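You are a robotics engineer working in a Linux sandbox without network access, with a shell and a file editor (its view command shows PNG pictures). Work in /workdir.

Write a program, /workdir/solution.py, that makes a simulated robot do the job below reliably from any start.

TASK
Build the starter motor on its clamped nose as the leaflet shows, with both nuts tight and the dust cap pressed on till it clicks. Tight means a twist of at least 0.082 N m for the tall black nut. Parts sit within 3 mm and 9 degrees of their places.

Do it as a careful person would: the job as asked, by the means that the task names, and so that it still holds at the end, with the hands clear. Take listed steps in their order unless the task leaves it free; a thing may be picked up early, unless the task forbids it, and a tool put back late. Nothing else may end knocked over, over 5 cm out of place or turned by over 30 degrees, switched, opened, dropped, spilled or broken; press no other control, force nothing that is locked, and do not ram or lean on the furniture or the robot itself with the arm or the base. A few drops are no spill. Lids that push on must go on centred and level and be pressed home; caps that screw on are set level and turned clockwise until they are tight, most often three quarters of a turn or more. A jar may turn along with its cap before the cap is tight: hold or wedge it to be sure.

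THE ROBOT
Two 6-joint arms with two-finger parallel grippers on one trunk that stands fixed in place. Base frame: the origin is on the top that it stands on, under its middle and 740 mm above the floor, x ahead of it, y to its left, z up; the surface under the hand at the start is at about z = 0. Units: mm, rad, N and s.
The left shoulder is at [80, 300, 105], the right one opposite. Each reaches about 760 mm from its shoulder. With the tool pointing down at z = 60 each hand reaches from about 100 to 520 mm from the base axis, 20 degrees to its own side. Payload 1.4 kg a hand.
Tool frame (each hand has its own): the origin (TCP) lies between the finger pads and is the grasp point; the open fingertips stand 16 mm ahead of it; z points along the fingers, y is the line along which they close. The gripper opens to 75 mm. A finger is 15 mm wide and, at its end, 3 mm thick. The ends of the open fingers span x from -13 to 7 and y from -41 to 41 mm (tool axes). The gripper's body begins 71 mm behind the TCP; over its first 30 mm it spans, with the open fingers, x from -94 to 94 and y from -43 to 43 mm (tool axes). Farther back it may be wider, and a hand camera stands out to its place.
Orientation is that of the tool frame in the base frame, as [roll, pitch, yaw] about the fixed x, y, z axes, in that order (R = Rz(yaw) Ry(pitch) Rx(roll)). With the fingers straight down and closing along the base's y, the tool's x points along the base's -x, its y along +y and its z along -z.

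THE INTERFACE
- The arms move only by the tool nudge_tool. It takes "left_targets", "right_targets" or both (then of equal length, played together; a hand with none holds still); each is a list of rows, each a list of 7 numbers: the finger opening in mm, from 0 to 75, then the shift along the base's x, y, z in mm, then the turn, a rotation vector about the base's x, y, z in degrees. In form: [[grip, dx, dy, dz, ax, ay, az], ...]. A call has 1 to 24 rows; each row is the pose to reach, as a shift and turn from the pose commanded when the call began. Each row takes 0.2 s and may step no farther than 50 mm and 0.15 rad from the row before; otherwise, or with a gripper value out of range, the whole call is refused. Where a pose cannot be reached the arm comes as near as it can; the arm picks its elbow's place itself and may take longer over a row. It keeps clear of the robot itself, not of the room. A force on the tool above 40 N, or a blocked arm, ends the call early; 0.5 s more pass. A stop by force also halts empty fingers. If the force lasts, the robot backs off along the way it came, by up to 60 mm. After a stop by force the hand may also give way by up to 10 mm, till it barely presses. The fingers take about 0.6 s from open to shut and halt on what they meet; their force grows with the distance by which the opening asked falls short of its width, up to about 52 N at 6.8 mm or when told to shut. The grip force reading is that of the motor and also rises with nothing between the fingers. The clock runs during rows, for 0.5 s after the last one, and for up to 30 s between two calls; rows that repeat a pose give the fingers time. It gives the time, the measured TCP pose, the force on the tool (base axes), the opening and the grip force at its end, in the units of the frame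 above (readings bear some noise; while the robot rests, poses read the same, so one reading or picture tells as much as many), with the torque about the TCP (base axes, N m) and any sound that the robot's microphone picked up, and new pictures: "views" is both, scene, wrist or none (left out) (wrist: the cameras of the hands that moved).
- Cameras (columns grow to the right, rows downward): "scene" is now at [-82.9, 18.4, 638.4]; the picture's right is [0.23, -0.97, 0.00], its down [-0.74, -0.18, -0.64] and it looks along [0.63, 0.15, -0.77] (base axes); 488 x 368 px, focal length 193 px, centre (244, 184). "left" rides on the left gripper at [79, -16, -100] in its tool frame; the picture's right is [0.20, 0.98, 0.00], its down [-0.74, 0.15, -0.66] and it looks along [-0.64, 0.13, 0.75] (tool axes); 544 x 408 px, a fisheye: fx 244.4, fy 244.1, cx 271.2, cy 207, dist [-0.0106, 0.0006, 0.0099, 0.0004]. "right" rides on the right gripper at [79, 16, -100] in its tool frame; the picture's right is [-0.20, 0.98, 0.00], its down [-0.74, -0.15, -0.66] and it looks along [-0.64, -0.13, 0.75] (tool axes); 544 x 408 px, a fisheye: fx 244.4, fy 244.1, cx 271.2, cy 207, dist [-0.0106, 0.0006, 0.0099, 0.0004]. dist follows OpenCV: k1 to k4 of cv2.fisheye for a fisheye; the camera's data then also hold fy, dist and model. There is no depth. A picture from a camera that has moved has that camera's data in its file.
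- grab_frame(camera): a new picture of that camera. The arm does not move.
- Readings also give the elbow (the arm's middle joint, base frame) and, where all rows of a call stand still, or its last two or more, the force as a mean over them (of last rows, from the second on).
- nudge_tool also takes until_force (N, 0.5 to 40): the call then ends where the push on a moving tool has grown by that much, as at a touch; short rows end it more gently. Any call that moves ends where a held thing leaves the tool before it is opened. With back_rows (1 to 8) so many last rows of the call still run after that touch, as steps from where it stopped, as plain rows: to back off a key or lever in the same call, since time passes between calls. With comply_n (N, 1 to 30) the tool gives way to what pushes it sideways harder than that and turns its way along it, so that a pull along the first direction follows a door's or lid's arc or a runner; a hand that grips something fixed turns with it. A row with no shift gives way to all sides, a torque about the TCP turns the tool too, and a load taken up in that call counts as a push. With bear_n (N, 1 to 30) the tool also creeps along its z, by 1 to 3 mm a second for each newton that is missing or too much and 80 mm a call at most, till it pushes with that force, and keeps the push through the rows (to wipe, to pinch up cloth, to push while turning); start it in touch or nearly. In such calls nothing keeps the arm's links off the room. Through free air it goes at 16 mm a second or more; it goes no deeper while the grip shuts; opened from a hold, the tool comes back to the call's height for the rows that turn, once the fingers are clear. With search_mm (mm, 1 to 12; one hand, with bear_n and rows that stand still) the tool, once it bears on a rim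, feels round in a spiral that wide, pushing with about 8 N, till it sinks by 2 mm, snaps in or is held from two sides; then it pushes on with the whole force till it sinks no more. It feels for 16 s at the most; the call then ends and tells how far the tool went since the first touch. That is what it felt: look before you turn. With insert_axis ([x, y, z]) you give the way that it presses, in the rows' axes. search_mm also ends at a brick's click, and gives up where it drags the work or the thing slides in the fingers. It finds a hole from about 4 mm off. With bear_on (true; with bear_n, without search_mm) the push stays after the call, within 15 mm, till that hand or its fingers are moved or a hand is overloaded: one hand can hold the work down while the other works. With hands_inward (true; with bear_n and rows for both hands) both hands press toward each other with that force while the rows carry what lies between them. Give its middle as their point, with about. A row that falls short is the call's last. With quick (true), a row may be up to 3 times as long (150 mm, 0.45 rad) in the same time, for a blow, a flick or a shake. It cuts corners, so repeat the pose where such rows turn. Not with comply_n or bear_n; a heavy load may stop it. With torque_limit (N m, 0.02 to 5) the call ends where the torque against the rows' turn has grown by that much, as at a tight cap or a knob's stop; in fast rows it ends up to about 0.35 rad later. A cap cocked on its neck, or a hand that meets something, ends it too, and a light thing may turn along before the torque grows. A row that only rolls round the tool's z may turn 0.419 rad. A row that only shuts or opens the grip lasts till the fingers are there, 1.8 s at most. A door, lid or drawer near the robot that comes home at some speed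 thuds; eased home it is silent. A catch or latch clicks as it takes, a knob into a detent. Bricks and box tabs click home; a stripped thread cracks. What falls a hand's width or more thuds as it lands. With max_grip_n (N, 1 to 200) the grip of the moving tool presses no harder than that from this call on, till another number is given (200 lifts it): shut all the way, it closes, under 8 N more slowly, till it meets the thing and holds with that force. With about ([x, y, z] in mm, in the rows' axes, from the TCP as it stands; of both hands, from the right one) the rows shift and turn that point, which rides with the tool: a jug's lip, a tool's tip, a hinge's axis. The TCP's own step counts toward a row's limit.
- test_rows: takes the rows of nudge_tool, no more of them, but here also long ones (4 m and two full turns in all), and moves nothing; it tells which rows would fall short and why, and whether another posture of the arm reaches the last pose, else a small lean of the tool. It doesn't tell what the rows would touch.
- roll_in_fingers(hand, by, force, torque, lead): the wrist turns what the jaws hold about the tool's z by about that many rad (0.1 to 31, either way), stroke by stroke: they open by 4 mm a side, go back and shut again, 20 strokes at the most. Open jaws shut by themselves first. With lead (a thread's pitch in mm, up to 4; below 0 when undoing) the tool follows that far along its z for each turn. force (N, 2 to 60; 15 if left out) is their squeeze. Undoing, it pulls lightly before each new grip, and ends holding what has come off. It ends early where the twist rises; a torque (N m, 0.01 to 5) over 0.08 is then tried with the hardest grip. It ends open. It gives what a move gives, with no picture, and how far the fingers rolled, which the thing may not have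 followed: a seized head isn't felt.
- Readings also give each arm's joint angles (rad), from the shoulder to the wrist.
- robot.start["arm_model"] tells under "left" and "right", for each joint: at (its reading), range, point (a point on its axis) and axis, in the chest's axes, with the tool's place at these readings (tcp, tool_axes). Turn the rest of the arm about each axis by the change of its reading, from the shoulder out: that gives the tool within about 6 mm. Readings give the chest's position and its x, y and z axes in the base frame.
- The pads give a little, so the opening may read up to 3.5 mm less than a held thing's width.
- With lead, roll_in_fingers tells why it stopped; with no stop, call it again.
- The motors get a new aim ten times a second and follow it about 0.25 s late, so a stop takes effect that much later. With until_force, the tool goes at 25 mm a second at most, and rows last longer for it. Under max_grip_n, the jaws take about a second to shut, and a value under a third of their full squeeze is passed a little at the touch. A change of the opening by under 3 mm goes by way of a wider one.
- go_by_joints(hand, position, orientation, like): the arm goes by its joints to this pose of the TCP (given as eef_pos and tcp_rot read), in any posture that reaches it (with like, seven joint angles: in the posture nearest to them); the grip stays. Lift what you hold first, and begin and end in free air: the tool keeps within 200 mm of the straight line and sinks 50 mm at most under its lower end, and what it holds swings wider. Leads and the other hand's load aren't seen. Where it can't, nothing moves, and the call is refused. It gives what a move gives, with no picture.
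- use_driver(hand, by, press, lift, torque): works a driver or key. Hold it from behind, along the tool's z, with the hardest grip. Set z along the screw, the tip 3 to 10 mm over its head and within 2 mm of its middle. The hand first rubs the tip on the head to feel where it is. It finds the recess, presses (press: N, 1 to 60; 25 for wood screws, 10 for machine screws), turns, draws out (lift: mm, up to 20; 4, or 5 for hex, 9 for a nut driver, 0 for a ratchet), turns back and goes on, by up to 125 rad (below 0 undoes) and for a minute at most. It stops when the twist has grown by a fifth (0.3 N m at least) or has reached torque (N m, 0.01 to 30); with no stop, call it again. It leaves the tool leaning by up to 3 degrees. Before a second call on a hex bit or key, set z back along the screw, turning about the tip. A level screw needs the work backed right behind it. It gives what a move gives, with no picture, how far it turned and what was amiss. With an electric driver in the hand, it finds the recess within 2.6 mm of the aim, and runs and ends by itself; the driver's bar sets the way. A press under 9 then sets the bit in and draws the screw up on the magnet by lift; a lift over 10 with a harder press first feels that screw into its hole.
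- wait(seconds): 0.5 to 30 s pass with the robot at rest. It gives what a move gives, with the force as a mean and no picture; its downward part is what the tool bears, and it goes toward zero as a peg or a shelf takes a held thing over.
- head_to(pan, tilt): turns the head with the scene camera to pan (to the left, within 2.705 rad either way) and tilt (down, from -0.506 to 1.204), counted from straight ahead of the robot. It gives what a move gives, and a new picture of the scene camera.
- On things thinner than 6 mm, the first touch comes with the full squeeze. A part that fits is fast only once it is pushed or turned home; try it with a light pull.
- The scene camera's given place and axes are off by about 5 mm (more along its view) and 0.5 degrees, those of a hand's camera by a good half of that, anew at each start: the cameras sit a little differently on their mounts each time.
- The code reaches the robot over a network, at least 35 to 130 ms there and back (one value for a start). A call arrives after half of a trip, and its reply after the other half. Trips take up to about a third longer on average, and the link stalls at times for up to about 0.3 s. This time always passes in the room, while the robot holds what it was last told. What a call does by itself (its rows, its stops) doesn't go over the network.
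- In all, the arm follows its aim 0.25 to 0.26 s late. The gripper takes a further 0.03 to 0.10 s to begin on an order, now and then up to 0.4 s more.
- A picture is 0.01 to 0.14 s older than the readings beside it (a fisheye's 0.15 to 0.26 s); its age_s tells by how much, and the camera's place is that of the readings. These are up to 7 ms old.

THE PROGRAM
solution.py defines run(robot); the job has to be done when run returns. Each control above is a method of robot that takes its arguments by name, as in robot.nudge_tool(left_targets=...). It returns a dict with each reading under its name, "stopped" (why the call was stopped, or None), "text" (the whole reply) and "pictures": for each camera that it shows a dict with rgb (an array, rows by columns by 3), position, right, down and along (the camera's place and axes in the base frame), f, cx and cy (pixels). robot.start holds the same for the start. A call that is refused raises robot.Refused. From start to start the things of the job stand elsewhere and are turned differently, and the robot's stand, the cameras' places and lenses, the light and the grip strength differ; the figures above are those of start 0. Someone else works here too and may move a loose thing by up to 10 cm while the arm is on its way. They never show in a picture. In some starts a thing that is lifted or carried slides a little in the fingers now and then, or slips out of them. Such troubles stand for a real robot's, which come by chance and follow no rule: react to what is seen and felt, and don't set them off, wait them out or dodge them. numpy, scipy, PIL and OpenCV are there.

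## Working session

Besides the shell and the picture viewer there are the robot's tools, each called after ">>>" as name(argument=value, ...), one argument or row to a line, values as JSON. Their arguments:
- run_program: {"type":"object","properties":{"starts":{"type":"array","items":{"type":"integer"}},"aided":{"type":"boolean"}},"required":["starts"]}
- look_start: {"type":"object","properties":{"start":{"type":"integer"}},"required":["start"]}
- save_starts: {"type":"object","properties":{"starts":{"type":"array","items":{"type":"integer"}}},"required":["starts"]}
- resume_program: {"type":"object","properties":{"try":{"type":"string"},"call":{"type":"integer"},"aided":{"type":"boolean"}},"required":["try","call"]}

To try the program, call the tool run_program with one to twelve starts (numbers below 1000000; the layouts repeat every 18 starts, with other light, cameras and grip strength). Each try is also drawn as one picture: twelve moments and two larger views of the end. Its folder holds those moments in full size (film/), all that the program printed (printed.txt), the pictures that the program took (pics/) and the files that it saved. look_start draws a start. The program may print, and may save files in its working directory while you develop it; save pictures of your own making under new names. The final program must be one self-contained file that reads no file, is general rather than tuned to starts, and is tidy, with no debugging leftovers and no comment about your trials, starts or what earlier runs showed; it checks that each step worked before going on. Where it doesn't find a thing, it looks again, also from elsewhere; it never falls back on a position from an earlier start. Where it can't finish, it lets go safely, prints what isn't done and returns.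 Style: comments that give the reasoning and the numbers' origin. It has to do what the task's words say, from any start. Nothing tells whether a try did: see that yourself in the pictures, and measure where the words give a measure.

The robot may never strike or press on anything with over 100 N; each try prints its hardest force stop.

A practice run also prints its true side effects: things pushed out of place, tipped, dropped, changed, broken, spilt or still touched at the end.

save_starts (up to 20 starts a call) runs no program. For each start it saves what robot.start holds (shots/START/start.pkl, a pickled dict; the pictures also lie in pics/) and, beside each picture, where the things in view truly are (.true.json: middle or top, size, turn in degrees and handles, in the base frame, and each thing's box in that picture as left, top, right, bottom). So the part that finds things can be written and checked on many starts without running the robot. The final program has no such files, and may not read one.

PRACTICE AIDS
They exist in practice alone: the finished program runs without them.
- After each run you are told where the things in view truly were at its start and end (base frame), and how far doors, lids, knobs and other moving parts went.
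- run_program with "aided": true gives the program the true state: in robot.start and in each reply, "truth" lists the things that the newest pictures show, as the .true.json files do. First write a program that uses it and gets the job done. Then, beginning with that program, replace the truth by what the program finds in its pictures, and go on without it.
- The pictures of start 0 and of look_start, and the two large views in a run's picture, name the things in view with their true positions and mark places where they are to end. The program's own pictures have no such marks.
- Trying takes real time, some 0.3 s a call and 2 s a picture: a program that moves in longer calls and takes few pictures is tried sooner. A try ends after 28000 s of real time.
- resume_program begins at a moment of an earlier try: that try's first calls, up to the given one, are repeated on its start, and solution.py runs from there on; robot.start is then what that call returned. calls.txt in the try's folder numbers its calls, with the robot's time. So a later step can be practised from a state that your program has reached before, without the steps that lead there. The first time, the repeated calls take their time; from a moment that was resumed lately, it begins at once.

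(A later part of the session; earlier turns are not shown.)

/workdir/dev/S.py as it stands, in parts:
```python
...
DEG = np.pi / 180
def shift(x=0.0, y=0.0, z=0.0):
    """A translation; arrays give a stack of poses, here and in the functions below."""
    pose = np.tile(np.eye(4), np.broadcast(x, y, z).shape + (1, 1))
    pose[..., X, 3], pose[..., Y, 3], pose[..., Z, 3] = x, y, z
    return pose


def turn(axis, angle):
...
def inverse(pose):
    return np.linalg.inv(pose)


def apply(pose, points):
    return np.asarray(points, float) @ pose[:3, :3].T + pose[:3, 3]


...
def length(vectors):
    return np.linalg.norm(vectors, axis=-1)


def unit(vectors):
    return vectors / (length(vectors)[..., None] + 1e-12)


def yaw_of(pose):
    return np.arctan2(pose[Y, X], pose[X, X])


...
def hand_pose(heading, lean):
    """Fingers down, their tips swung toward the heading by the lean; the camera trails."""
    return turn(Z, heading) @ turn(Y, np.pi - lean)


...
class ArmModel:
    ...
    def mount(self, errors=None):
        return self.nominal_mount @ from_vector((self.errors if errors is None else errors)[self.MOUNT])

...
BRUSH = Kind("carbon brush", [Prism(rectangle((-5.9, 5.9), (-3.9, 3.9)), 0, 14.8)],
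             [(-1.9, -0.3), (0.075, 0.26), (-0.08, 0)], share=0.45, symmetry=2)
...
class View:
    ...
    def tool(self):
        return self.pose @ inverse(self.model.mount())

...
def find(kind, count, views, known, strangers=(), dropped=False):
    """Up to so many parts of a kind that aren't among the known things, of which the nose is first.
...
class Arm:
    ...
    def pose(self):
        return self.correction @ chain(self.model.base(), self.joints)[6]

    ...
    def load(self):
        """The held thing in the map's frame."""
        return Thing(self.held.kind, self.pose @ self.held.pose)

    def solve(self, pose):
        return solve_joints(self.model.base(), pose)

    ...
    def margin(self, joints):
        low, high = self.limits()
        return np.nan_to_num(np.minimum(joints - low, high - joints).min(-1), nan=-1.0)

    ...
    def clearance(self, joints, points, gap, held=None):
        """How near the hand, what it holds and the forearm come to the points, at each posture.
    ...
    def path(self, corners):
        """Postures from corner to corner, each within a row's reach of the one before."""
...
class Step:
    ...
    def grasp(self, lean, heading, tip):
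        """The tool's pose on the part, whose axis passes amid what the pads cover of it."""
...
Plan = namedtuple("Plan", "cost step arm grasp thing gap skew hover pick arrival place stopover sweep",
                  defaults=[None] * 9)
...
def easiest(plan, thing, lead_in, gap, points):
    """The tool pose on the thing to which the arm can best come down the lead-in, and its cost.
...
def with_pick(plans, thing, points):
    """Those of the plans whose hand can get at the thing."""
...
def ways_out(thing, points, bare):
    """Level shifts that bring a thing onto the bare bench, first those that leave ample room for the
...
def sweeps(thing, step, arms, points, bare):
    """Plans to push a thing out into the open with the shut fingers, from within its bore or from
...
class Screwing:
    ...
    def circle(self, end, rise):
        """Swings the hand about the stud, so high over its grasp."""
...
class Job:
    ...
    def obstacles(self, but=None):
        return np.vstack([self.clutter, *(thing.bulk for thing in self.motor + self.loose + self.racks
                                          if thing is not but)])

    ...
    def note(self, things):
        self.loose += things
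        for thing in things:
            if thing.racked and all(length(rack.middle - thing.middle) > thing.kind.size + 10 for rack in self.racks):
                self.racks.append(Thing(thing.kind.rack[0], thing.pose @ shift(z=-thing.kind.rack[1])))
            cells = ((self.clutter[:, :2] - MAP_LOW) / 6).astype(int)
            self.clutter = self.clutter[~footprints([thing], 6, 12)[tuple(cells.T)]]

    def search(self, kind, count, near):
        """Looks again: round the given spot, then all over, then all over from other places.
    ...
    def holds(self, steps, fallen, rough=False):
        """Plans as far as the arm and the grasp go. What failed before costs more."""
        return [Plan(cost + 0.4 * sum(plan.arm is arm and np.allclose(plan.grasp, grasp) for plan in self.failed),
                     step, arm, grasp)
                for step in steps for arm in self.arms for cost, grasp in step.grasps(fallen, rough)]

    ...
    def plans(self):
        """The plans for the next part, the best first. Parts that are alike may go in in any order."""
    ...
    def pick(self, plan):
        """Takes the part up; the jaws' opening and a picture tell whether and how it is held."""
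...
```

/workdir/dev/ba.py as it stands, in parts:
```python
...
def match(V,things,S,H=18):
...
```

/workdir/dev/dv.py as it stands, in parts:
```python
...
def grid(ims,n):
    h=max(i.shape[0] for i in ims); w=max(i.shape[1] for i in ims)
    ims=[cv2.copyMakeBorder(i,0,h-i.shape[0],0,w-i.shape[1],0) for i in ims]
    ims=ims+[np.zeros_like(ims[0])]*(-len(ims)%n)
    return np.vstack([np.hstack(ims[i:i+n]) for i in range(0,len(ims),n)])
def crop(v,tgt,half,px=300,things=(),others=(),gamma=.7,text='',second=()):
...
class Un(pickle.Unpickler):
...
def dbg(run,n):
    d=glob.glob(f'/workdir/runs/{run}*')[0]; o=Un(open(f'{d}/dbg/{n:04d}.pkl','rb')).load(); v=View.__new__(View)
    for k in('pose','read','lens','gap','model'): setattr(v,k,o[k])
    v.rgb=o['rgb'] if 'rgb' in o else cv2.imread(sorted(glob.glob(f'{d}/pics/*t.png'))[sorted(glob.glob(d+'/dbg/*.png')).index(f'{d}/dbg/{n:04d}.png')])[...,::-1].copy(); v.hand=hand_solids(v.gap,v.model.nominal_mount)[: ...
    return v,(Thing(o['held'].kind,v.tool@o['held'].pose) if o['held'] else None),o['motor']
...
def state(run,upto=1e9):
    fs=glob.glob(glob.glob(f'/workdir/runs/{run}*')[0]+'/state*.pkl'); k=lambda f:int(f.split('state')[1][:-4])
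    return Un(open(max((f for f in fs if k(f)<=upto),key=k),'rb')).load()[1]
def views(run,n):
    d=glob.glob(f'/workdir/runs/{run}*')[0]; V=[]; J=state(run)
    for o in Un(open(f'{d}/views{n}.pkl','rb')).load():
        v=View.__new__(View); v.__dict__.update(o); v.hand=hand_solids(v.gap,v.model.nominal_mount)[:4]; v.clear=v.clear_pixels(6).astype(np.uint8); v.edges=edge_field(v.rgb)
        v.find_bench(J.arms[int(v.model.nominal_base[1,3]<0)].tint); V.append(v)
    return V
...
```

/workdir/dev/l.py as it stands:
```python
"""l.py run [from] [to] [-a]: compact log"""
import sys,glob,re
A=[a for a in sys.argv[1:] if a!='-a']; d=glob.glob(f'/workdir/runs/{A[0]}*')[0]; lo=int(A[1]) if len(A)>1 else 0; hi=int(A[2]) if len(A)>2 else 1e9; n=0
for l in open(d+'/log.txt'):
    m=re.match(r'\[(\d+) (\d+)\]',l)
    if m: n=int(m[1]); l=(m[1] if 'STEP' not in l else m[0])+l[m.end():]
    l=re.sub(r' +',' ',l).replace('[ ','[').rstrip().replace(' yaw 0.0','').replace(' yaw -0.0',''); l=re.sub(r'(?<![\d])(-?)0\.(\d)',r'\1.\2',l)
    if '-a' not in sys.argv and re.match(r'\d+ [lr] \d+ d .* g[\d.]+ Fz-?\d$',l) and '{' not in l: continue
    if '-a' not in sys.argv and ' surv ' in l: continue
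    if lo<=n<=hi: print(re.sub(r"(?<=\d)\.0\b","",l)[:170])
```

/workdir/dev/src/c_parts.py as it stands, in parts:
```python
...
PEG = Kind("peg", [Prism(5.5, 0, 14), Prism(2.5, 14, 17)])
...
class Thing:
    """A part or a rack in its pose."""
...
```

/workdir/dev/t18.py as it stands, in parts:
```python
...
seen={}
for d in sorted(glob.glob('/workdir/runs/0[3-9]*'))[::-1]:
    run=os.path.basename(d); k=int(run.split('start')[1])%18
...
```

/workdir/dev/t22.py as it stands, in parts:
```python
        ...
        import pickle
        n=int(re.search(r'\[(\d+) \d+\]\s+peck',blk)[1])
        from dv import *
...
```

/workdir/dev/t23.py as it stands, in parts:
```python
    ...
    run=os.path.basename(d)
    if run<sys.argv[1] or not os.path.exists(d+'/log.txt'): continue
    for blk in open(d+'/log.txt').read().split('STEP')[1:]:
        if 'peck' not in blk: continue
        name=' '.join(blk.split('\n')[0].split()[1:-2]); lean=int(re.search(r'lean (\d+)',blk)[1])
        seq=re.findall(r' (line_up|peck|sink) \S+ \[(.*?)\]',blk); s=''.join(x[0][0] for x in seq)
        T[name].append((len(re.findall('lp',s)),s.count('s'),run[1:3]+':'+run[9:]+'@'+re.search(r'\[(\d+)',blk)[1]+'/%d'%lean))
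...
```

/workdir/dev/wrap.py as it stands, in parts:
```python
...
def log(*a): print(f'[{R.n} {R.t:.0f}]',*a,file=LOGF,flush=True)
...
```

```bash
cd /workdir/dev; cat src/b_shapes.py; sed -n 1,136p src/c_parts.py | grep -n "ARMATURE\|BRUSH" | cut -c1-200
```

```text
# ---------------------------------------------------------------------------------------------
# Shapes
# ---------------------------------------------------------------------------------------------
class Solid:
    """A convex body."""

    def __init__(self, corners):
        self.corners = np.array(corners, float)
        planes = np.unique(ConvexHull(self.corners).equations.round(5), axis=0)
        self.normals, self.offsets = planes[:, :3].T, planes[:, 3]
        self.low, self.high = self.corners.min(0), self.corners.max(0)

    def distance(self, points):
        """Never more than the true distance; negative inside."""
        return (points @ self.normals + self.offsets).max(-1)

    def crossing(self, points, eye):
        """At which fractions of their way the lines from the points to the eye enter and leave."""
        rate = (eye - points) @ self.normals + 1e-9
        at = -(points @ self.normals + self.offsets + 0.03) / rate
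        return np.where(rate < 0, at, 0).max(1).clip(0), np.where(rate > 0, at, 1).min(1)

    def hides(self, points, eye):
        return np.less(*self.crossing(points, eye))


def block(xs, ys, zs):
    return list(itertools.product(xs, ys, zs))


def outline(circles, count):
    """Corners of the convex line round some circles (x, y, radius), counter-clockwise."""
    circles = np.array(circles, float)
    angles = (np.arange(count) + 0.01) * 2 * np.pi / count
    outward = np.c_[np.cos(angles), np.sin(angles)]
    touched = circles[(outward @ circles[:, :2].T + circles[:, 2]).argmax(1)]
    corners = touched[:, :2] + touched[:, 2:] * outward
    return corners[length(corners - np.roll(corners, 1, 0)) > 1e-6]


def along_outline(circles, spacing, z):
    """Evenly spaced points on that line at the height z, and its directions there."""
    corners = outline(circles, 120)
    corners = np.c_[corners, np.full(len(corners), z)]
    sides = np.roll(corners, -1, 0) - corners
    run = np.r_[0, np.cumsum(length(sides))]
    count = max(6, round(run[-1] / spacing))
    places = (np.arange(count) + 0.5) * run[-1] / count
    side = np.searchsorted(run, places) - 1
    return corners[side] + unit(sides[side]) * (places - run[side])[:, None], unit(sides[side])


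class Prism(Solid):
    """An upright prism round some circles, with round holes. A bare number stands for a circle
    about the axis; marks are the radii of rings that show on its top."""

    def __init__(self, circles, bottom, top, holes=(), marks=(), show_foot=True, show_rim=True, spacing=None):
        self.circles = np.array([(0, 0, circles)] if np.isscalar(circles) else circles, float)
        self.holes = [(0, 0, hole) if np.isscalar(hole) else hole for hole in holes]
        self.bottom, self.top, self.show_rim = bottom, top, show_rim
        self.rim = outline(self.circles, 120)
        super().__init__([(*corner, z) for corner in outline(self.circles, 24) for z in (bottom, top)])
        self.spacing = spacing or np.clip(length(self.high - self.low) / 35, 0.8, 3)
        self.width = np.ptp(self.corners @ self.normals[:, abs(self.normals[Z]) < 0.5], axis=0).min()
        lines = [(self.circles, top, 1, 1), (self.circles, bottom, 1, -1)][:show_rim * (1 + show_foot)]
        lines += [([hole], z, -1, up) for hole in self.holes for z, up in ((top, 1), (bottom, -1))]
        lines += [([(0, 0, mark)], top, 0, 1) for mark in marks]
        rows = [np.zeros((0, 10))]
        for line, z, outward, up in lines:
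            points, directions = along_outline(line, self.spacing, z)
            rows.append(np.c_[points, directions, outward * np.cross(directions, [0, 0, 1]),
                              np.full(len(points), up)])
        self.points, self.directions, self.wall_normals, self.up = np.split(np.vstack(rows), [3, 6, 9], 1)

    def hides(self, points, eye):
        crossings = self.crossing(points, eye)
        hidden = np.less(*crossings)
        ends = np.array([points + (eye - points) * at[:, None] for at in crossings])
        for *centre, radius in self.holes:
            hidden &= length(ends[..., :2] - centre).max(0) > radius + 0.03
        return hidden

    def edges(self, eye):
        """Points on its edges and contour as seen from the eye, and the lines' directions."""
        if length(eye) > 150 * self.width:          # under two pixels wide
            return np.zeros((2, 0, 3))
        sight = eye - self.points
        # Where a wall looks thinner than about four pixels, its crease blurs into the contour.
        crease = ((sight * self.wall_normals).sum(1) > 0) & (sight[:, Z] * self.up[:, 0] > 0)
        thin = (self.top - self.bottom) * (sight * self.wall_normals).sum(1) < 0.015 * length(sight) ** 2
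        uprights = self.rim
        if self.circles[0, 2] > 0:
            spokes = self.rim - eye[:2]
            ahead = spokes.mean(0)
            bearing = np.arctan2(spokes @ (-ahead[Y], ahead[X]), spokes @ ahead)
            uprights = self.rim[[bearing.argmin(), bearing.argmax()]]
        heights = np.arange(self.bottom + 1, self.top - 0.9, self.spacing) if self.show_rim else []
        walls = np.c_[np.repeat(uprights, len(heights), 0), np.tile(heights, len(uprights))]
        keep = ~(crease & thin)
        return (np.vstack([self.points[keep], walls]),
                np.vstack([self.directions[keep], np.tile([0, 0, 1.0], (len(walls), 1))]))

    def skin(self):
        """Points on its wall, some 5 mm apart."""
        heights = np.linspace(self.top, self.bottom, 1 + int((self.top - self.bottom + 2) / 6))
        return np.vstack([along_outline(self.circles, 5, z)[0] for z in heights])

    def lid(self):
        """Points just under its top, where it is so wide that a finger could land within the wall."""
        points = np.array(block(*(np.arange(self.low[axis], self.high[axis], 3) for axis in (X, Y)), [self.top - 1]))
        keep = (points @ self.normals + self.offsets)[:, abs(self.normals[Z]) < 0.5].max(1) < -2
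        for *centre, radius in self.holes:
            keep &= length(points[:, :2] - centre) > radius
        return points[keep]


STUD = 36.0     # from the motor's axis to either stud, along the x of the nose


def at_studs(radius):
    return [(STUD, 0, radius), (-STUD, 0, radius)]


def flange(radius, ear):
    return [(0, 0, radius)] + at_studs(ear)


def rectangle(xs, ys, angle=0.0):
    return apply(turn(Z, angle), block(xs, ys, [0]))


def hand_solids(gap, mount):
    """The fingers, the gripper's body, its motor and the camera on its stalk, in tool axes."""
    finger = np.array(block((-6, 6), (0, 2.5), [16]) + block((-83, 7), (0, 24), [-58])
                      + block((-83, 7), (0, 6), [-70])) + (0, gap / 2, 0)
    motor = [(*corner, z) for corner in outline([(-44, 0, 34)], 8) for z in (-90, -200)]
    camera = [*apply(mount, block((-10, 10), (-10, 10), (-22, -1))), *block([-20], (-8, 8), (-135, -115))]
    return [Solid(finger), Solid(finger * (1, -1, 1)), Solid(block((-94, 8), (-44, 44), (-92, -67))),
            Solid(motor), Solid(camera)]


44:BRUSH_ANGLES = np.array([45, 135, 225, 315]) * DEG
45:BRUSH_HOLDER = [((12.2, 24.5), (4.45, 5.75)), ((12.2, 24.5), (-5.75, -4.45)), ((23.2, 24.5), (-4.45, 4.45))]
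62:ARMATURE = Kind("starter armature", [Prism(4.7, 0, 27), Prism(14, 27, 71, show_rim=False),
69:                                     for angle in BRUSH_ANGLES for wall in BRUSH_HOLDER)],
71:BRUSH = Kind("carbon brush", [Prism(rectangle((-5.9, 5.9), (-3.9, 3.9)), 0, 14.8)],
```

```bash
cd /workdir/dev; export OMP_NUM_THREADS=1; cat > t25.py <<'E'
from dv import *
import sys,collections
R=[]
for d in sorted(glob.glob('/workdir/runs/0[3-9]*')):
    run=os.path.basename(d)
    if run<sys.argv[1] or not os.path.exists(d+'/log.txt'): continue
    for blk in open(d+'/log.txt').read().split('STEP')[1:]:
        if 'carbon' not in blk.split('\n')[0] or 'peck' not in blk: continue
        lean=int(re.search(r'lean (\d+)',blk)[1])
        seq=re.findall(r' (line_up|peck|sink) \S+ \[(.*?)\]',blk); k=[s[0][0] for s in seq]; s=''.join(k)
        tries=len(re.findall('lp',s))
        n=int(re.search(r'\[(\d+) \d+\]\s+peck',blk)[1])
        if run=='052_start210' and n>400: continue
        o=Un(open(f'{d}/dbg/{n:04d}.pkl','rb')).load(); tool=o['pose']@inverse(o['model'].mount()); seat=o['motor'][0].pose@o['step'].seat
        off=inverse(seat)@tool@o['held'].pose; y=np.pi*round(yaw_of(off)/np.pi)
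        T=turn(Z,y)@inverse(o['held'].pose)
        c=apply(T,[[6.3,0,-3],[-19,0,-3]])[:,0]+15.9
        near=tool[:3,0]@seat[:3,0]>0
        fz=[float(x) for x in re.findall(r'g\S+ Fz(\S+)',blk[blk.index('line_up'):])]
        R.append((int(near),c.min(),lean,tries,s.count('s'),max(fz),run,n,'skew' in blk))
R.sort()
for near in (0,1):
    A=[r for r in R if r[0]==near]; print('near' if near else 'far',len(A))
    for r in A[:16]: print('  %.1f lean%d tries%d sinks%d F%d %s %d %s'%r[1:])
    print('  rest:',[(round(r[1],1),r[3],r[6],r[7]) for r in A[16:] if r[3]>3])
E
python t25.py 035 | cut -c1-400
```

```text
far 127
  0.0 lean32 tries12 sinks0 F27 052_start210 373 True
  0.3 lean18 tries9 sinks0 F24 036_start113 247 False
  1.3 lean32 tries1 sinks1 F6 038_start120 387 True
  2.1 lean32 tries1 sinks1 F8 039_start127 400 False
  2.2 lean25 tries1 sinks1 F6 052_start216 308 False
  2.6 lean25 tries1 sinks1 F6 036_start113 381 False
  2.7 lean25 tries2 sinks1 F7 051_start212 431 False
  2.7 lean25 tries1 sinks1 F4 040_start148 602 False
  2.8 lean18 tries1 sinks1 F3 039_start134 266 False
  2.8 lean25 tries1 sinks1 F3 036_start110 390 False
  2.8 lean25 tries1 sinks1 F2 041_start172 378 False
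  3.0 lean32 tries1 sinks1 F8 041_start178 490 False
  3.1 lean18 tries2 sinks1 F8 039_start131 254 False
  3.1 lean25 tries1 sinks1 F2 038_start122 538 False
  3.2 lean32 tries2 sinks1 F10 052_start217 368 False
  3.2 lean25 tries1 sinks1 F8 038_start119 284 False
  rest: []
near 119
  -0.4 lean18 tries12 sinks16 F32 051_start212 465 True
  -0.1 lean18 tries9 sinks0 F14 038_start122 567 True
  0.6 lean18 tries1 sinks1 F7 051_start203 462 False
  1.2 lean18 tries7 sinks35 F13 039_start134 394 False
  1.3 lean18 tries1 sinks1 F8 041_start166 383 False
  1.7 lean18 tries1 sinks1 F7 036_start108 293 False
  2.0 lean18 tries1 sinks1 F6 041_start169 424 False
  2.3 lean18 tries1 sinks4 F9 038_start125 543 False
  2.4 lean18 tries1 sinks1 F10 036_start108 352 False
  2.6 lean18 tries1 sinks1 F2 051_start215 513 False
  2.6 lean18 tries1 sinks1 F5 051_start205 401 False
  2.6 lean18 tries9 sinks2 F16 039_start140 472 True
  2.6 lean18 tries1 sinks1 F9 039_start127 374 False
  2.7 lean18 tries1 sinks1 F10 051_start199 419 False
  2.8 lean18 tries1 sinks1 F5 051_start203 489 False
  2.9 lean18 tries1 sinks1 F2 039_start131 334 False
  rest: [(np.float64(3.7), 4, '039_start140', 666)]
```

```bash
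cd /workdir/dev; export OMP_NUM_THREADS=1; cat > t26.py <<'E'
import glob,re,os,numpy as np,sys,collections
import S
RIM={s.kind.name:s.rim for s in S.STEPS}
M=[];L=[]
for d in sorted(glob.glob('/workdir/runs/0[3-9]*')):
    run=os.path.basename(d)
    if run<sys.argv[1] or not os.path.exists(d+'/log.txt') or run=='052_start210': continue
    for blk in open(d+'/log.txt').read().split('STEP')[1:]:
        name=re.match(r' \d+ (.*) cpu',blk)[1]
        for n,tag,sc in re.findall(r'\[(\d+) \d+\]\s+(\w+) m\S+/(-?\d+)',blk): M.append((int(sc),run,int(n),tag,name))
        seq=re.findall(r'\[(\d+) \d+\]\s+(line_up|peck|sink) \S+ \[(.*?)\]',blk)
        for a,b in zip(seq,seq[1:]):
            if a[1]=='line_up' and b[1]=='peck':
                x=np.array(a[2].split(),float); L.append((np.hypot(*x[:2]),x[2]-RIM[name]-4,run,a[0],name))
M.sort(); print(len(M),np.percentile([m[0] for m in M],[.1,.5,1,5,50]))
seen=collections.Counter()
for m in M[:60]:
    seen[m[1]]+=1
    if seen[m[1]]<3: print(m)
print(len(L))
for l in sorted(L)[::-1][:10]: print('%.1f %.1f %s %s %s'%l)
print()
for l in sorted(L,key=lambda l:-l[1])[:10]: print('%.1f %.1f %s %s %s'%l)
E
python t26.py 035 | cut -c1-200; grep -n "sight_motor" src/*.py wrap.py | cut -c1-200; grep -n "LIKELY =" src/*.py
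```

```text
8595 [32. 34. 35. 37. 44.]
(21, '051_start212', 587, 'peck', 'carbon brush')
(23, '052_start221', 549, 'g', 'small blue bearing')
(30, '036_start110', 239, 'g', 'starter armature')
(30, '038_start121', 523, 'g', 'red thrust washer')
(31, '045_start146', 453, 'g', 'brown brush plate')
(32, '036_start118', 330, 'g', 'carbon brush')
(32, '040_start148', 390, 'g', 'starter armature')
(32, '045_start146', 455, 'g', 'brown brush plate')
(32, '051_start202', 310, 'line_up', 'carbon brush')
(32, '051_start207', 359, 'line_up', 'carbon brush')
(32, '051_start207', 394, 'g', 'carbon brush')
(33, '035_start19', 274, 'g', 'carbon brush')
(33, '036_start110', 241, 'g', 'starter armature')
(33, '036_start112', 280, 'line_up', 'carbon brush')
(33, '036_start115', 284, 'g', 'carbon brush')
(33, '036_start118', 323, 'line_up', 'carbon brush')
(33, '039_start139', 298, 'g', 'carbon brush')
(33, '040_start144', 764, 'sink', 'red thrust washer')
(33, '041_start173', 387, 'sink', 'red thrust washer')
(33, '051_start202', 314, 'line_up', 'carbon brush')
(33, '051_start211', 388, 'g', 'carbon brush')
(33, '052_start214', 306, 'peck', 'carbon brush')
(33, '052_start229', 294, 'line_up', 'carbon brush')
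(34, '035_start19', 265, 'line_up', 'carbon brush')
(34, '035_start27', 321, 'g', 'carbon brush')
(34, '036_start112', 286, 'sink', 'carbon brush')
(34, '036_start113', 300, 'peck', 'carbon brush')
(34, '036_start113', 310, 'peck', 'carbon brush')
(34, '038_start120', 327, 'line_up', 'carbon brush')
(34, '038_start121', 336, 'line_up', 'carbon brush')
(34, '038_start122', 404, 'g', 'starter armature')
(34, '039_start139', 329, 'sink', 'carbon brush')
(34, '039_start140', 451, 'g', 'carbon brush')
(34, '039_start140', 729, 'sink', 'red thrust washer')
(34, '040_start148', 849, 'line_up', 'alloy end cover')
(34, '040_start151', 598, 'line_up', 'carbon brush')
(34, '041_start175', 292, 'line_up', 'carbon brush')
(34, '051_start203', 525, 'sink', 'red thrust washer')
(34, '051_start204', 464, 'sink', 'carbon brush')
1462
10.4 -0.3 036_start113 328 carbon brush
8.4 1.0 036_start113 318 carbon brush
8.2 2.3 036_start113 308 carbon brush
7.9 3.7 036_start113 298 carbon brush
6.8 4.2 036_start113 288 carbon brush
5.1 0.1 041_start178 282 starter armature
4.9 0.3 052_start209 774 tall black nut
4.3 5.9 036_start113 278 carbon brush
4.2 0.0 041_start178 253 starter armature
4.2 -1.7 036_start110 182 starter armature

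1.9 7.5 036_start113 269 carbon brush
1.0 6.8 051_start212 585 carbon brush
4.3 5.9 036_start113 278 carbon brush
6.8 4.2 036_start113 288 carbon brush
7.9 3.7 036_start113 298 carbon brush
0.8 2.7 047_start184 595 brown brush plate
2.3 2.7 036_start113 435 carbon brush
0.2 2.5 036_start118 221 black magnet can
0.3 2.4 037_start110 313 carbon brush
0.9 2.4 038_start122 140 large black bearing
src/i_fit.py:60:def sight_motor(arm, motor, focus):
src/i_fit.py:115:        return sight_motor(self.arm, self.motor, self.arm.load.pose[:3, 3])
src/i_fit.py:254:            view = sight_motor(self.arm, self.motor + [part], part.middle)
src/j_nut.py:48:        view = sight_motor(self.arm, self.others, self.stud)
wrap.py:90:    gafter('sight_motor',sm,lambda arm,*a,**k:arm.pose)
```

```bash
cd /workdir/dev; export OMP_NUM_THREADS=1; cat ed.py; sed -n 80,95p wrap.py | cut -c1-220; cat t16.py; python l.py 052_start230 490 700 2>/dev/null | cut -c1-140 | grep -v BARRED | head -40; python l.py 052_start230 490 7000 2>/dev/null | grep -c BARRED
```

```text
import glob
def sub(old,new,count=1):
    hits=[f for f in glob.glob('/workdir/dev/src/*.py')+['/workdir/dev/wrap.py'] if glob.glob(f) and old in open(f).read()]
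    assert len(hits)==1,(hits,old); s=open(hits[0]).read(); assert count==0 or s.count(old)==count,(s.count(old),old)
    open(hits[0],'w').write(s.replace(old,new))
def between(a,b,new):
    hits=[f for f in glob.glob('/workdir/dev/src/*.py')+['/workdir/dev/wrap.py'] if a in open(f).read()]; assert len(hits)==1,(hits,a); s=open(hits[0]).read(); assert s.count(a)==1,a
    i=s.index(a); j=s.index(b,i+len(a)) if b else len(s); open(hits[0],'w').write(s[:i]+new+s[j:])
        view=views[-1]; L=Thing(arm.held.kind,view.tool@arm.held.pose); H=turn(Z,yaw_of(arm.pose)+np.pi)[:3,:3]; d=difference(L.pose,view.tool@b)
        if length(d[:3])>.4 or length(d[3:])>.015 or arm.first_sight in views: log('     load',d[:3]@H,d[3:]@H/DEG,'s%.0f'%(100*score([L],views,())),off(JOB,arm))
        snap(JOB,arm,view,L.middle,L.kind.size+12)
    gafter('sight_load',sl,lambda arm,*a,**k:arm.held.pose.copy())
    def sm(view,b,arm,motor,focus,*a,**k):
        CUR['view']=view
        if isinstance(sys._getframe(2).f_locals.get('self'),Screwing): return
        d=difference(view.tool,b); L=[Thing(arm.held.kind,view.tool@arm.held.pose)] if arm.held else []
        log('    ',sys._getframe(3).f_code.co_name,'m%.1f/%.0f'%(length(d[:3]),100*score(motor,[view],L)),off(JOB,arm))
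        snap(JOB,arm,view,*((L[0].middle,L[0].kind.size+12) if L else (np.array(focus),40)))
    gafter('sight_motor',sm,lambda arm,*a,**k:arm.pose)
    def lk(r,b,thing,view,others):
        if sys._getframe(2).f_code.co_name=='examine':
            d=difference(thing.pose,CUR['was']); log('   like',thing.middle,d[:3],'%.0f L%.0f s%.0f p%.0f'%(d[5]/DEG,100*score([thing],[view],others),100*score([thing],[view],others),100*paint_share(thing,[view],others))
    gafter('shows',lk); gafter('settle',lambda r,b,t,v,rad,o,**k:rad==6 and log('   rival %.0f'%(100*score([t],v,o))),lambda t,v,rad,*a,**k:rad==13 and CUR.update(was=t.pose.copy()))
    def fd(r,b,kind,count,views,*a):
from dv import *
import time
ims=[]
for run,n in (('041_start174',148),('046_start192',223),('046_start192',311),('046_start197',304),('046_start180',235),('046_start185',283)):
    n=max(k for k in (int(f.split('views')[1][:-4]) for f in glob.glob(f'/workdir/runs/{run}/views*.pkl')) if k<=n)
    J=state(run,n-1); J.misses=0; J.racks=state(run,100).racks; J.loose=[t for t in J.loose if t.kind is not GASKET]; V=views(run,n); t0=time.time()
    t=find(GASKET,1,V,J.motor+J.racks+J.loose,list(J.clutter),True)[0]; o=J.neighbours(t); C=clear_views(Thing(t.kind,shift(z=12)@t.pose),V,o); a=t.middle,score([t],C,o); prop_up(t,V,o)
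    print(run,n,a[0],'%.2f'%a[1],'->',t.middle,'%.2f tilt %.0f'%(score([t],C,o),tilt_of(t.pose)/DEG),'%.0fs'%(time.time()-t0)); J.note([t]); J.permitted=lambda p:True; t0=time.time(); P=J.plans()
    for p in P[:1]: print('    %.1f'%p.cost,p.arm.side,p.pick[:3,3],p.place[:3,3],p.sweep,'%.0fs'%(time.time()-t0))
    ims.append(crop(C[0],t.middle,70,330,[t],second=[Thing(PEG,shift(*apply(q,[0,0,16]))) for q in (P[0].pick,P[0].place)] if P and P[0].sweep else ()))
cv2.imwrite('/workdir/tmp/a.png',grid(ims,3))
491 plan 5 left cost 2.7 lean 25 RELAY [225 105 7.4]
495 rival 59
495 rival 32
495 rival 41
495 like [372.4 152 7.4] [.6 .1 .0] 3 L59 s59 p88
500 load [.1 .8 -.1] [.1 -.1 1.4] s49
502 l 16 d [-140.5 -46.3 .8] 41 g1.5 Fz-2 stopped in row 8 (left hand): the held thing left the tool; the commanded pose is now the measured
502 PRINT Trying again: stopped in row 8 (left hand): the held thing left the tool
[502 520] STEP 7 carbon brush cpu 103
522 plan 5 right cost 3.1 lean 25 RELAY [225 105 7.4]
526 rival 57
526 rival 29
526 rival 43
526 like [194.4 -235.4 7.4] [-.9 .5 .0] -1 L57 s57 p92
533 load [1.3 .7 .2] [-.1 -.1 -.9] s51
[540 554] STEP 7 carbon brush cpu 109
545 plan 5 left cost 2.1 lean 25
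549 rival 53
549 rival 45
549 rival 25
549 like [227.8 103.3 7.4] [2.8 -1.7 .0] 0 L53 s53 p88
554 load [.4 1.3 .1] [.0 .0 .0] s25
557 line_up m1.5/41 [-7.1 1.9 27.8]
559 line_up m1/43 [-2.7 1.1 9.3]
561 line_up m.2/43 [-.8 -.1 10]
563 peck m.5/45 [.2 -.2 3.6]
565 sink m.6/42 [-.2 -.2 .7]
568 g m.8/40
568 SEAT ok s28
[568 584] STEP 8 carbon brush cpu 111
593 find carbon brush 7 [373 181 4]L
600 PRINT Trying again: no hand can bring the carbon brush to its place
[600 623] STEP 8 carbon brush cpu 179
625 find carbon brush 7 [373 181 4]L
631 PRINT Trying again: no hand can bring the carbon brush to its place
[631 690] STEP 8 carbon brush cpu 243
656 find carbon brush 7 [373 181 4]L
663 PRINT Trying again: no hand can bring the carbon brush to its place
[663 756] STEP 8 carbon brush cpu 303
688 find carbon brush 7 [373 181 4]L
0
```

```bash
cd /workdir/dev; export OMP_NUM_THREADS=1; cat > t27.py <<'E'
from dv import *
import time
run='052_start230'
J=state(run,592); V=views(run,593); J.misses=0
t=find(BRUSH,1,V,J.motor+J.racks+J.loose,list(J.clutter),True)[0]; print(t.pose); J.note([t])
print([(x.kind.name,x.middle) for x in J.motor[:1]+J.racks+J.loose if length(x.middle-t.middle)<200])
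J.permitted=lambda p:True; t0=time.time(); P=J.plans(); print(len(P),time.time()-t0)
for p in P[:8]: print('    %.1f'%p.cost,p.arm.side,p.pick[:3,3],p.pick[:3,2],p.place[:3,3],p.sweep)
pts=J.obstacles(t)
Q=with_pick(J.holds(J.to_do[:1],True,rough=True),t,pts); print('picks',[(round(p.cost,1),p.arm.side,p.pick[:3,2],p.grasp[:3,2]) for p in Q])
print('sweeps',len(list(itertools.islice(sweeps(t,J.to_do[0],J.arms,pts,J.bare),8))))
C=sorted(V,key=lambda v:length(v.eye-t.middle))[:3]
cv2.imwrite('/workdir/tmp/a.png',grid([crop(v,t.middle,130,400,[t]) for v in C],3))
E
rm -f ../tmp/a.png; python t27.py | cut -c1-900; python l.py 052_start230 593 600 -a | cut -c1-200; sed -n '594,601p' ../runs/052_start230/calls.txt | cut -c1-200
```

```text
[[  1.0   0.0   0.1 371.5]
 [  0.1   0.0  -1.0 188.6]
 [ -0.0   1.0   0.0   3.9]
 [  0.0   0.0   0.0   1.0]]
[('nose', array([307.5,  68.6,  72.0])), ('armature holder', array([343.0, 222.0,  16.0])), ('carbon brush', array([372.6, 181.3,   3.9]))]
0 61.15164065361023
picks [(np.float64(0.7), 'left', array([-0.1,  0.3, -0.9]), array([ 0.0,  0.9, -0.3])), (np.float64(0.7), 'left', array([-0.0, -0.0, -1.0]), array([0.0, 1.0, 0.0])), (np.float64(1.6), 'right', array([-0.1,  0.6, -0.8]), array([-0.0, -0.8, -0.6])), (np.float64(2.3), 'left', array([ 0.0, -0.0, -1.0]), array([-0.0, -1.0, -0.0])), (np.float64(2.4), 'right', array([-0.1,  0.5, -0.8]), array([-0.0, -0.8, -0.5]))]
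sweeps 0
593 find carbon brush 7 [373 181 4]L
595 r 13 d [-55.3 -263 56] 63 g23.7 Fz3
600 PRINT Trying again: no hand can bring the carbon brush to its place
[600 623] STEP 8 carbon brush cpu 179
594 619.3 s test_rows
595 622.6 s nudge_tool
596 622.7 s test_rows
597 622.8 s test_rows
598 622.9 s test_rows
599 623.0 s test_rows
600 623.1 s test_rows
601 653.2 s test_rows
```

View /workdir/tmp/a.png

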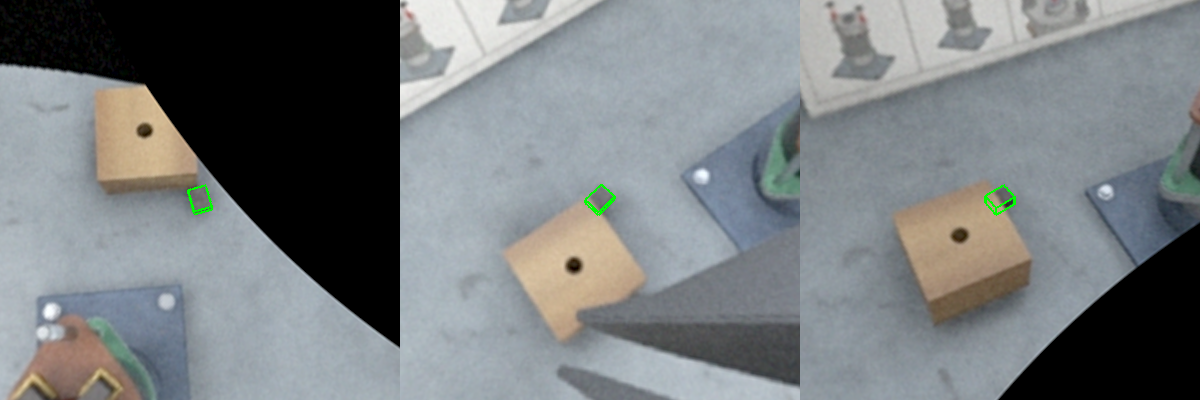

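```bash
cd /workdir/dev; export OMP_NUM_THREADS=1; cat > t27.py <<'E'
from dv import *
import time
run='052_start230'
J=state(run,592); J.misses=0
t=Thing(BRUSH,shift(371.5,188.6,3.9)@turn(Z,.14)@turn(X,np.pi/2)); J.note([t]); pts=J.obstacles(t)
W=list(ways_out(t,pts,J.bare)); print(len(W),[ (round(length(w)),round(np.arctan2(w[1],w[0])/DEG)) for w in W][:30])
print('bare dist',length((J.bare-t.middle)[:,:2]).min(),'clutter dist',length((J.clutter-t.middle)[:,:2]).min())
im=np.full((600,600,3),255,np.uint8)
for P,c in((pts,(0,0,0)),(J.clutter,(0,0,255)),(J.bare,(0,200,0)),(t.bulk,(255,0,0))):
    for p in P-t.middle: cv2.circle(im,(int(300-2*p[1]),int(300-2*p[0])),2,c,-1)
cv2.imwrite('/workdir/tmp/a.png',im)
E
rm -f ../tmp/a.png; python t27.py | cut -c1-900; grep -n "def clutter" -A32 src/f_find.py | cut -d- -f2-; grep -n "def rests" -A14 src/c_parts.py | cut -d- -f2-
```

```text
111 [(30, -60), (30, -45), (30, -75), (30, -30), (30, 0), (30, -15), (30, 15), (30, -135), (30, 30), (30, -120), (30, -90), (30, -150), (45, -45), (45, -60), (45, 0), (45, -15), (45, 15), (45, -30), (45, 30), (45, -75), (45, -150), (60, -45), (60, 0), (60, -15), (60, 15), (60, -60), (60, -30), (60, 30), (60, 45), (60, -75)]
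bare dist 9.484195055524475 clutter dist 128.4789965897413
119:def clutter(views, known):
    """Points on whatever else stands on the bench, such as the leaflets, the other kit and the
    arms' posts, and points where it is bare.

    Space is free where views see the bench through it. The wooden racks are low, so above them
    wood counts as bench. Beyond the bench's edge nothing stands."""
    cell = 6
    low = [np.float32(view.bench) for view in views]
    high = [np.float32(view.bench | grown(HOLDER.painted(view.tones), 2)) for view in views]
    points, filled = [], None
    for z in (0, 5, 10, 20, *range(30, 300, 15)):
        free, seen = 0, 0.3
        for view, bench in zip(views, low if z < 10 else high):
            pixels, grain = view.ground_pixels(cell, z)
            free = free + sample(bench, pixels) / grain
            seen = seen + sample(view.clear, pixels, cv2.INTER_NEAREST) / grain
        if filled is None:
            top = np.zeros(free.shape, np.uint8)
            cv2.fillConvexPoly(top, cv2.convexHull(np.argwhere(grown(free > 0.5 * seen, -2))[:, ::-1]), 1)
            by_robot = length(abs(map_grid(cell)[..., :2]) - SHOULDER[:2]) < 130
            filled = grown(top, -1) & ~footprints(known, cell, 5) & ~by_robot
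            bare = map_grid(cell)[grown(free > 0.5 * seen, -2) & grown(top, -12)]
        filled &= grown(grown(free < 0.12 * seen, 1), -1)
        points.append(map_grid(cell, z)[filled & ~grown(filled, -1)])
    posts = [Prism([(*SHOULDER[:2] * (1, side), 40)], 0, 140).skin() for side in (1, -1)]
    return np.vstack(points[1:] + posts), bare


32:    def rests(self, dropped=False):
        """The ways that it can rest on the bench, with its colour over the origin; usual ones first.
        A squat part stays on its side only by chance, after it has dropped."""
        poses = [shift(z=self.rack[1])] if self.rack else []
        poses.append(np.eye(4))
        if self.height > (0.7 if dropped else 1.5) * self.radius and self is not NOSE:
            for roll in [0] + [np.pi / 2] * (self.symmetry == 2):
                lying = turn(Y, np.pi / 2) @ turn(Z, roll) @ shift(*-self.mark)
                poses.append(shift(z=-apply(lying, self.hull)[:, Z].min()) @ lying)
        return poses


BRUSH_ANGLES = np.array([45, 135, 225, 315]) * DEG
BRUSH_HOLDER = [((12.2, 24.5), (4.45, 5.75)), ((12.2, 24.5), (-5.75, -4.45)), ((23.2, 24.5), (-4.45, 4.45))]
HEXAGON = [(6.9 * np.cos(angle), 6.9 * np.sin(angle), 0) for angle in np.arange(6) * 60 * DEG]
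```

View /workdir/tmp/a.png

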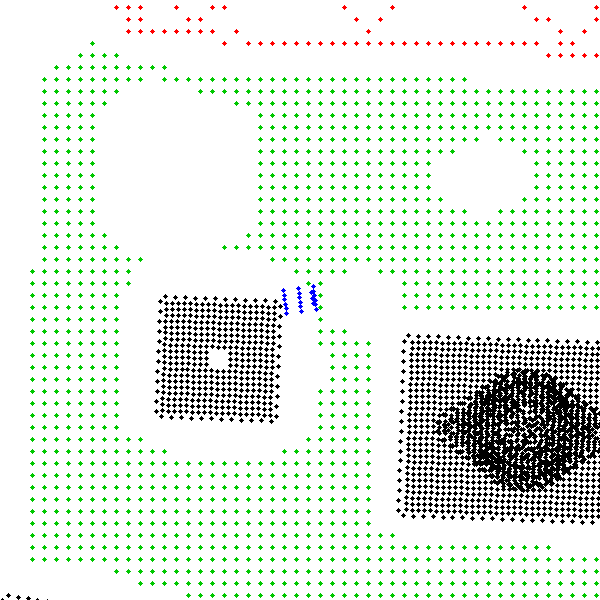

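```bash
cd /workdir/dev; export OMP_NUM_THREADS=1; cat > t27.py <<'E'
from dv import *
import time
run='052_start230'
J=state(run,592); J.misses=0
thing=t=Thing(BRUSH,shift(371.5,188.6,3.9)@turn(Z,.14)@turn(X,np.pi/2)); J.note([t]); points=pts=J.obstacles(t)
print(t.bottom,t.racked,t.lying,t.askew)
W=list(ways_out(t,pts,J.bare)); lift=shift(z=30); gap=1; step=J.to_do[0]
for way in W[:12]:
  start=((thing.corners - thing.middle) @ unit(way)).min() - 10; out=[]
  for lean in (10,25):
    for arm in J.arms:
            spot = Thing(PEG, shift(*(thing.middle + start * unit(way))[:2]))
            plan = Plan(0, step, arm, shift(z=0) @ hand_pose(0, lean * DEG) @ shift(-6, 0, -16))
            cost, pick = easiest(plan, spot, lift, gap, np.vstack([points, thing.bulk]))
            tools = shift(*np.linspace(0, way + 10 * unit(way), 12).T) @ pick
            joints = arm.solve(np.array([*tools, lift @ tools[-1]]))
            out.append('%.1f m%.2f c%.1f'%(cost,arm.margin(joints).min(),arm.clearance(joints, points, gap).min()))
  print(round(np.arctan2(way[1],way[0])/DEG),out)
E
python t27.py | cut -c1-200; grep -n "def racked" -B1 -A16 src/c_parts.py | cut -d- -f2-
```

```text
0.0 False True False
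-60 ['inf m0.51 c-5.3', 'inf m-1.00 cnan', 'inf m0.78 c-5.7', 'inf m-1.00 cnan']
-45 ['inf m0.50 c-6.3', 'inf m-1.00 cnan', 'inf m0.77 c-5.4', 'inf m-1.00 cnan']
-75 ['inf m0.51 c-5.2', 'inf m-1.00 cnan', 'inf m0.80 c-5.6', 'inf m-1.00 cnan']
-30 ['inf m0.50 c-10.2', 'inf m-1.00 cnan', 'inf m0.76 c-5.4', 'inf m-1.00 cnan']
0 ['1.6 m0.44 c-2.5', 'inf m-1.00 cnan', 'inf m0.78 c-3.1', 'inf m-1.00 cnan']
-15 ['inf m0.50 c-13.4', 'inf m-1.00 cnan', 'inf m0.77 c-5.6', 'inf m-1.00 cnan']
15 ['0.8 m0.44 c-2.2', 'inf m-1.00 cnan', 'inf m0.79 c-3.9', 'inf m-1.00 cnan']
-135 ['1.4 m0.45 c-9.2', 'inf m-1.00 cnan', '1.8 m0.15 c-7.3', 'inf m-1.00 cnan']
30 ['0.4 m0.48 c-2.9', 'inf m-1.00 cnan', '0.9 m0.47 c-5.8', 'inf m-1.00 cnan']
-120 ['inf m0.53 c-3.1', 'inf m-1.00 cnan', 'inf m0.83 c-5.5', 'inf m-1.00 cnan']
-90 ['inf m0.52 c-5.5', 'inf m-1.00 cnan', 'inf m0.81 c-5.8', 'inf m-1.00 cnan']
-150 ['0.7 m0.45 c-9.4', 'inf m-1.00 cnan', '0.7 m0.16 c-10.6', 'inf m-1.00 cnan']
    @property
113:    def racked(self):
        return bool(self.kind.rack and abs(self.bottom - self.kind.rack[1]) < 1 and not self.askew)

    @property
    def bottom(self):
        return self.corners[:, Z].min()

    @property
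    def corners(self):
        return apply(self.pose, self.kind.hull)

    @property
    def bulk(self):
        """Points to keep the hand away from."""
        return apply(self.pose, self.kind.bulk)

    def turned(self, move):
```

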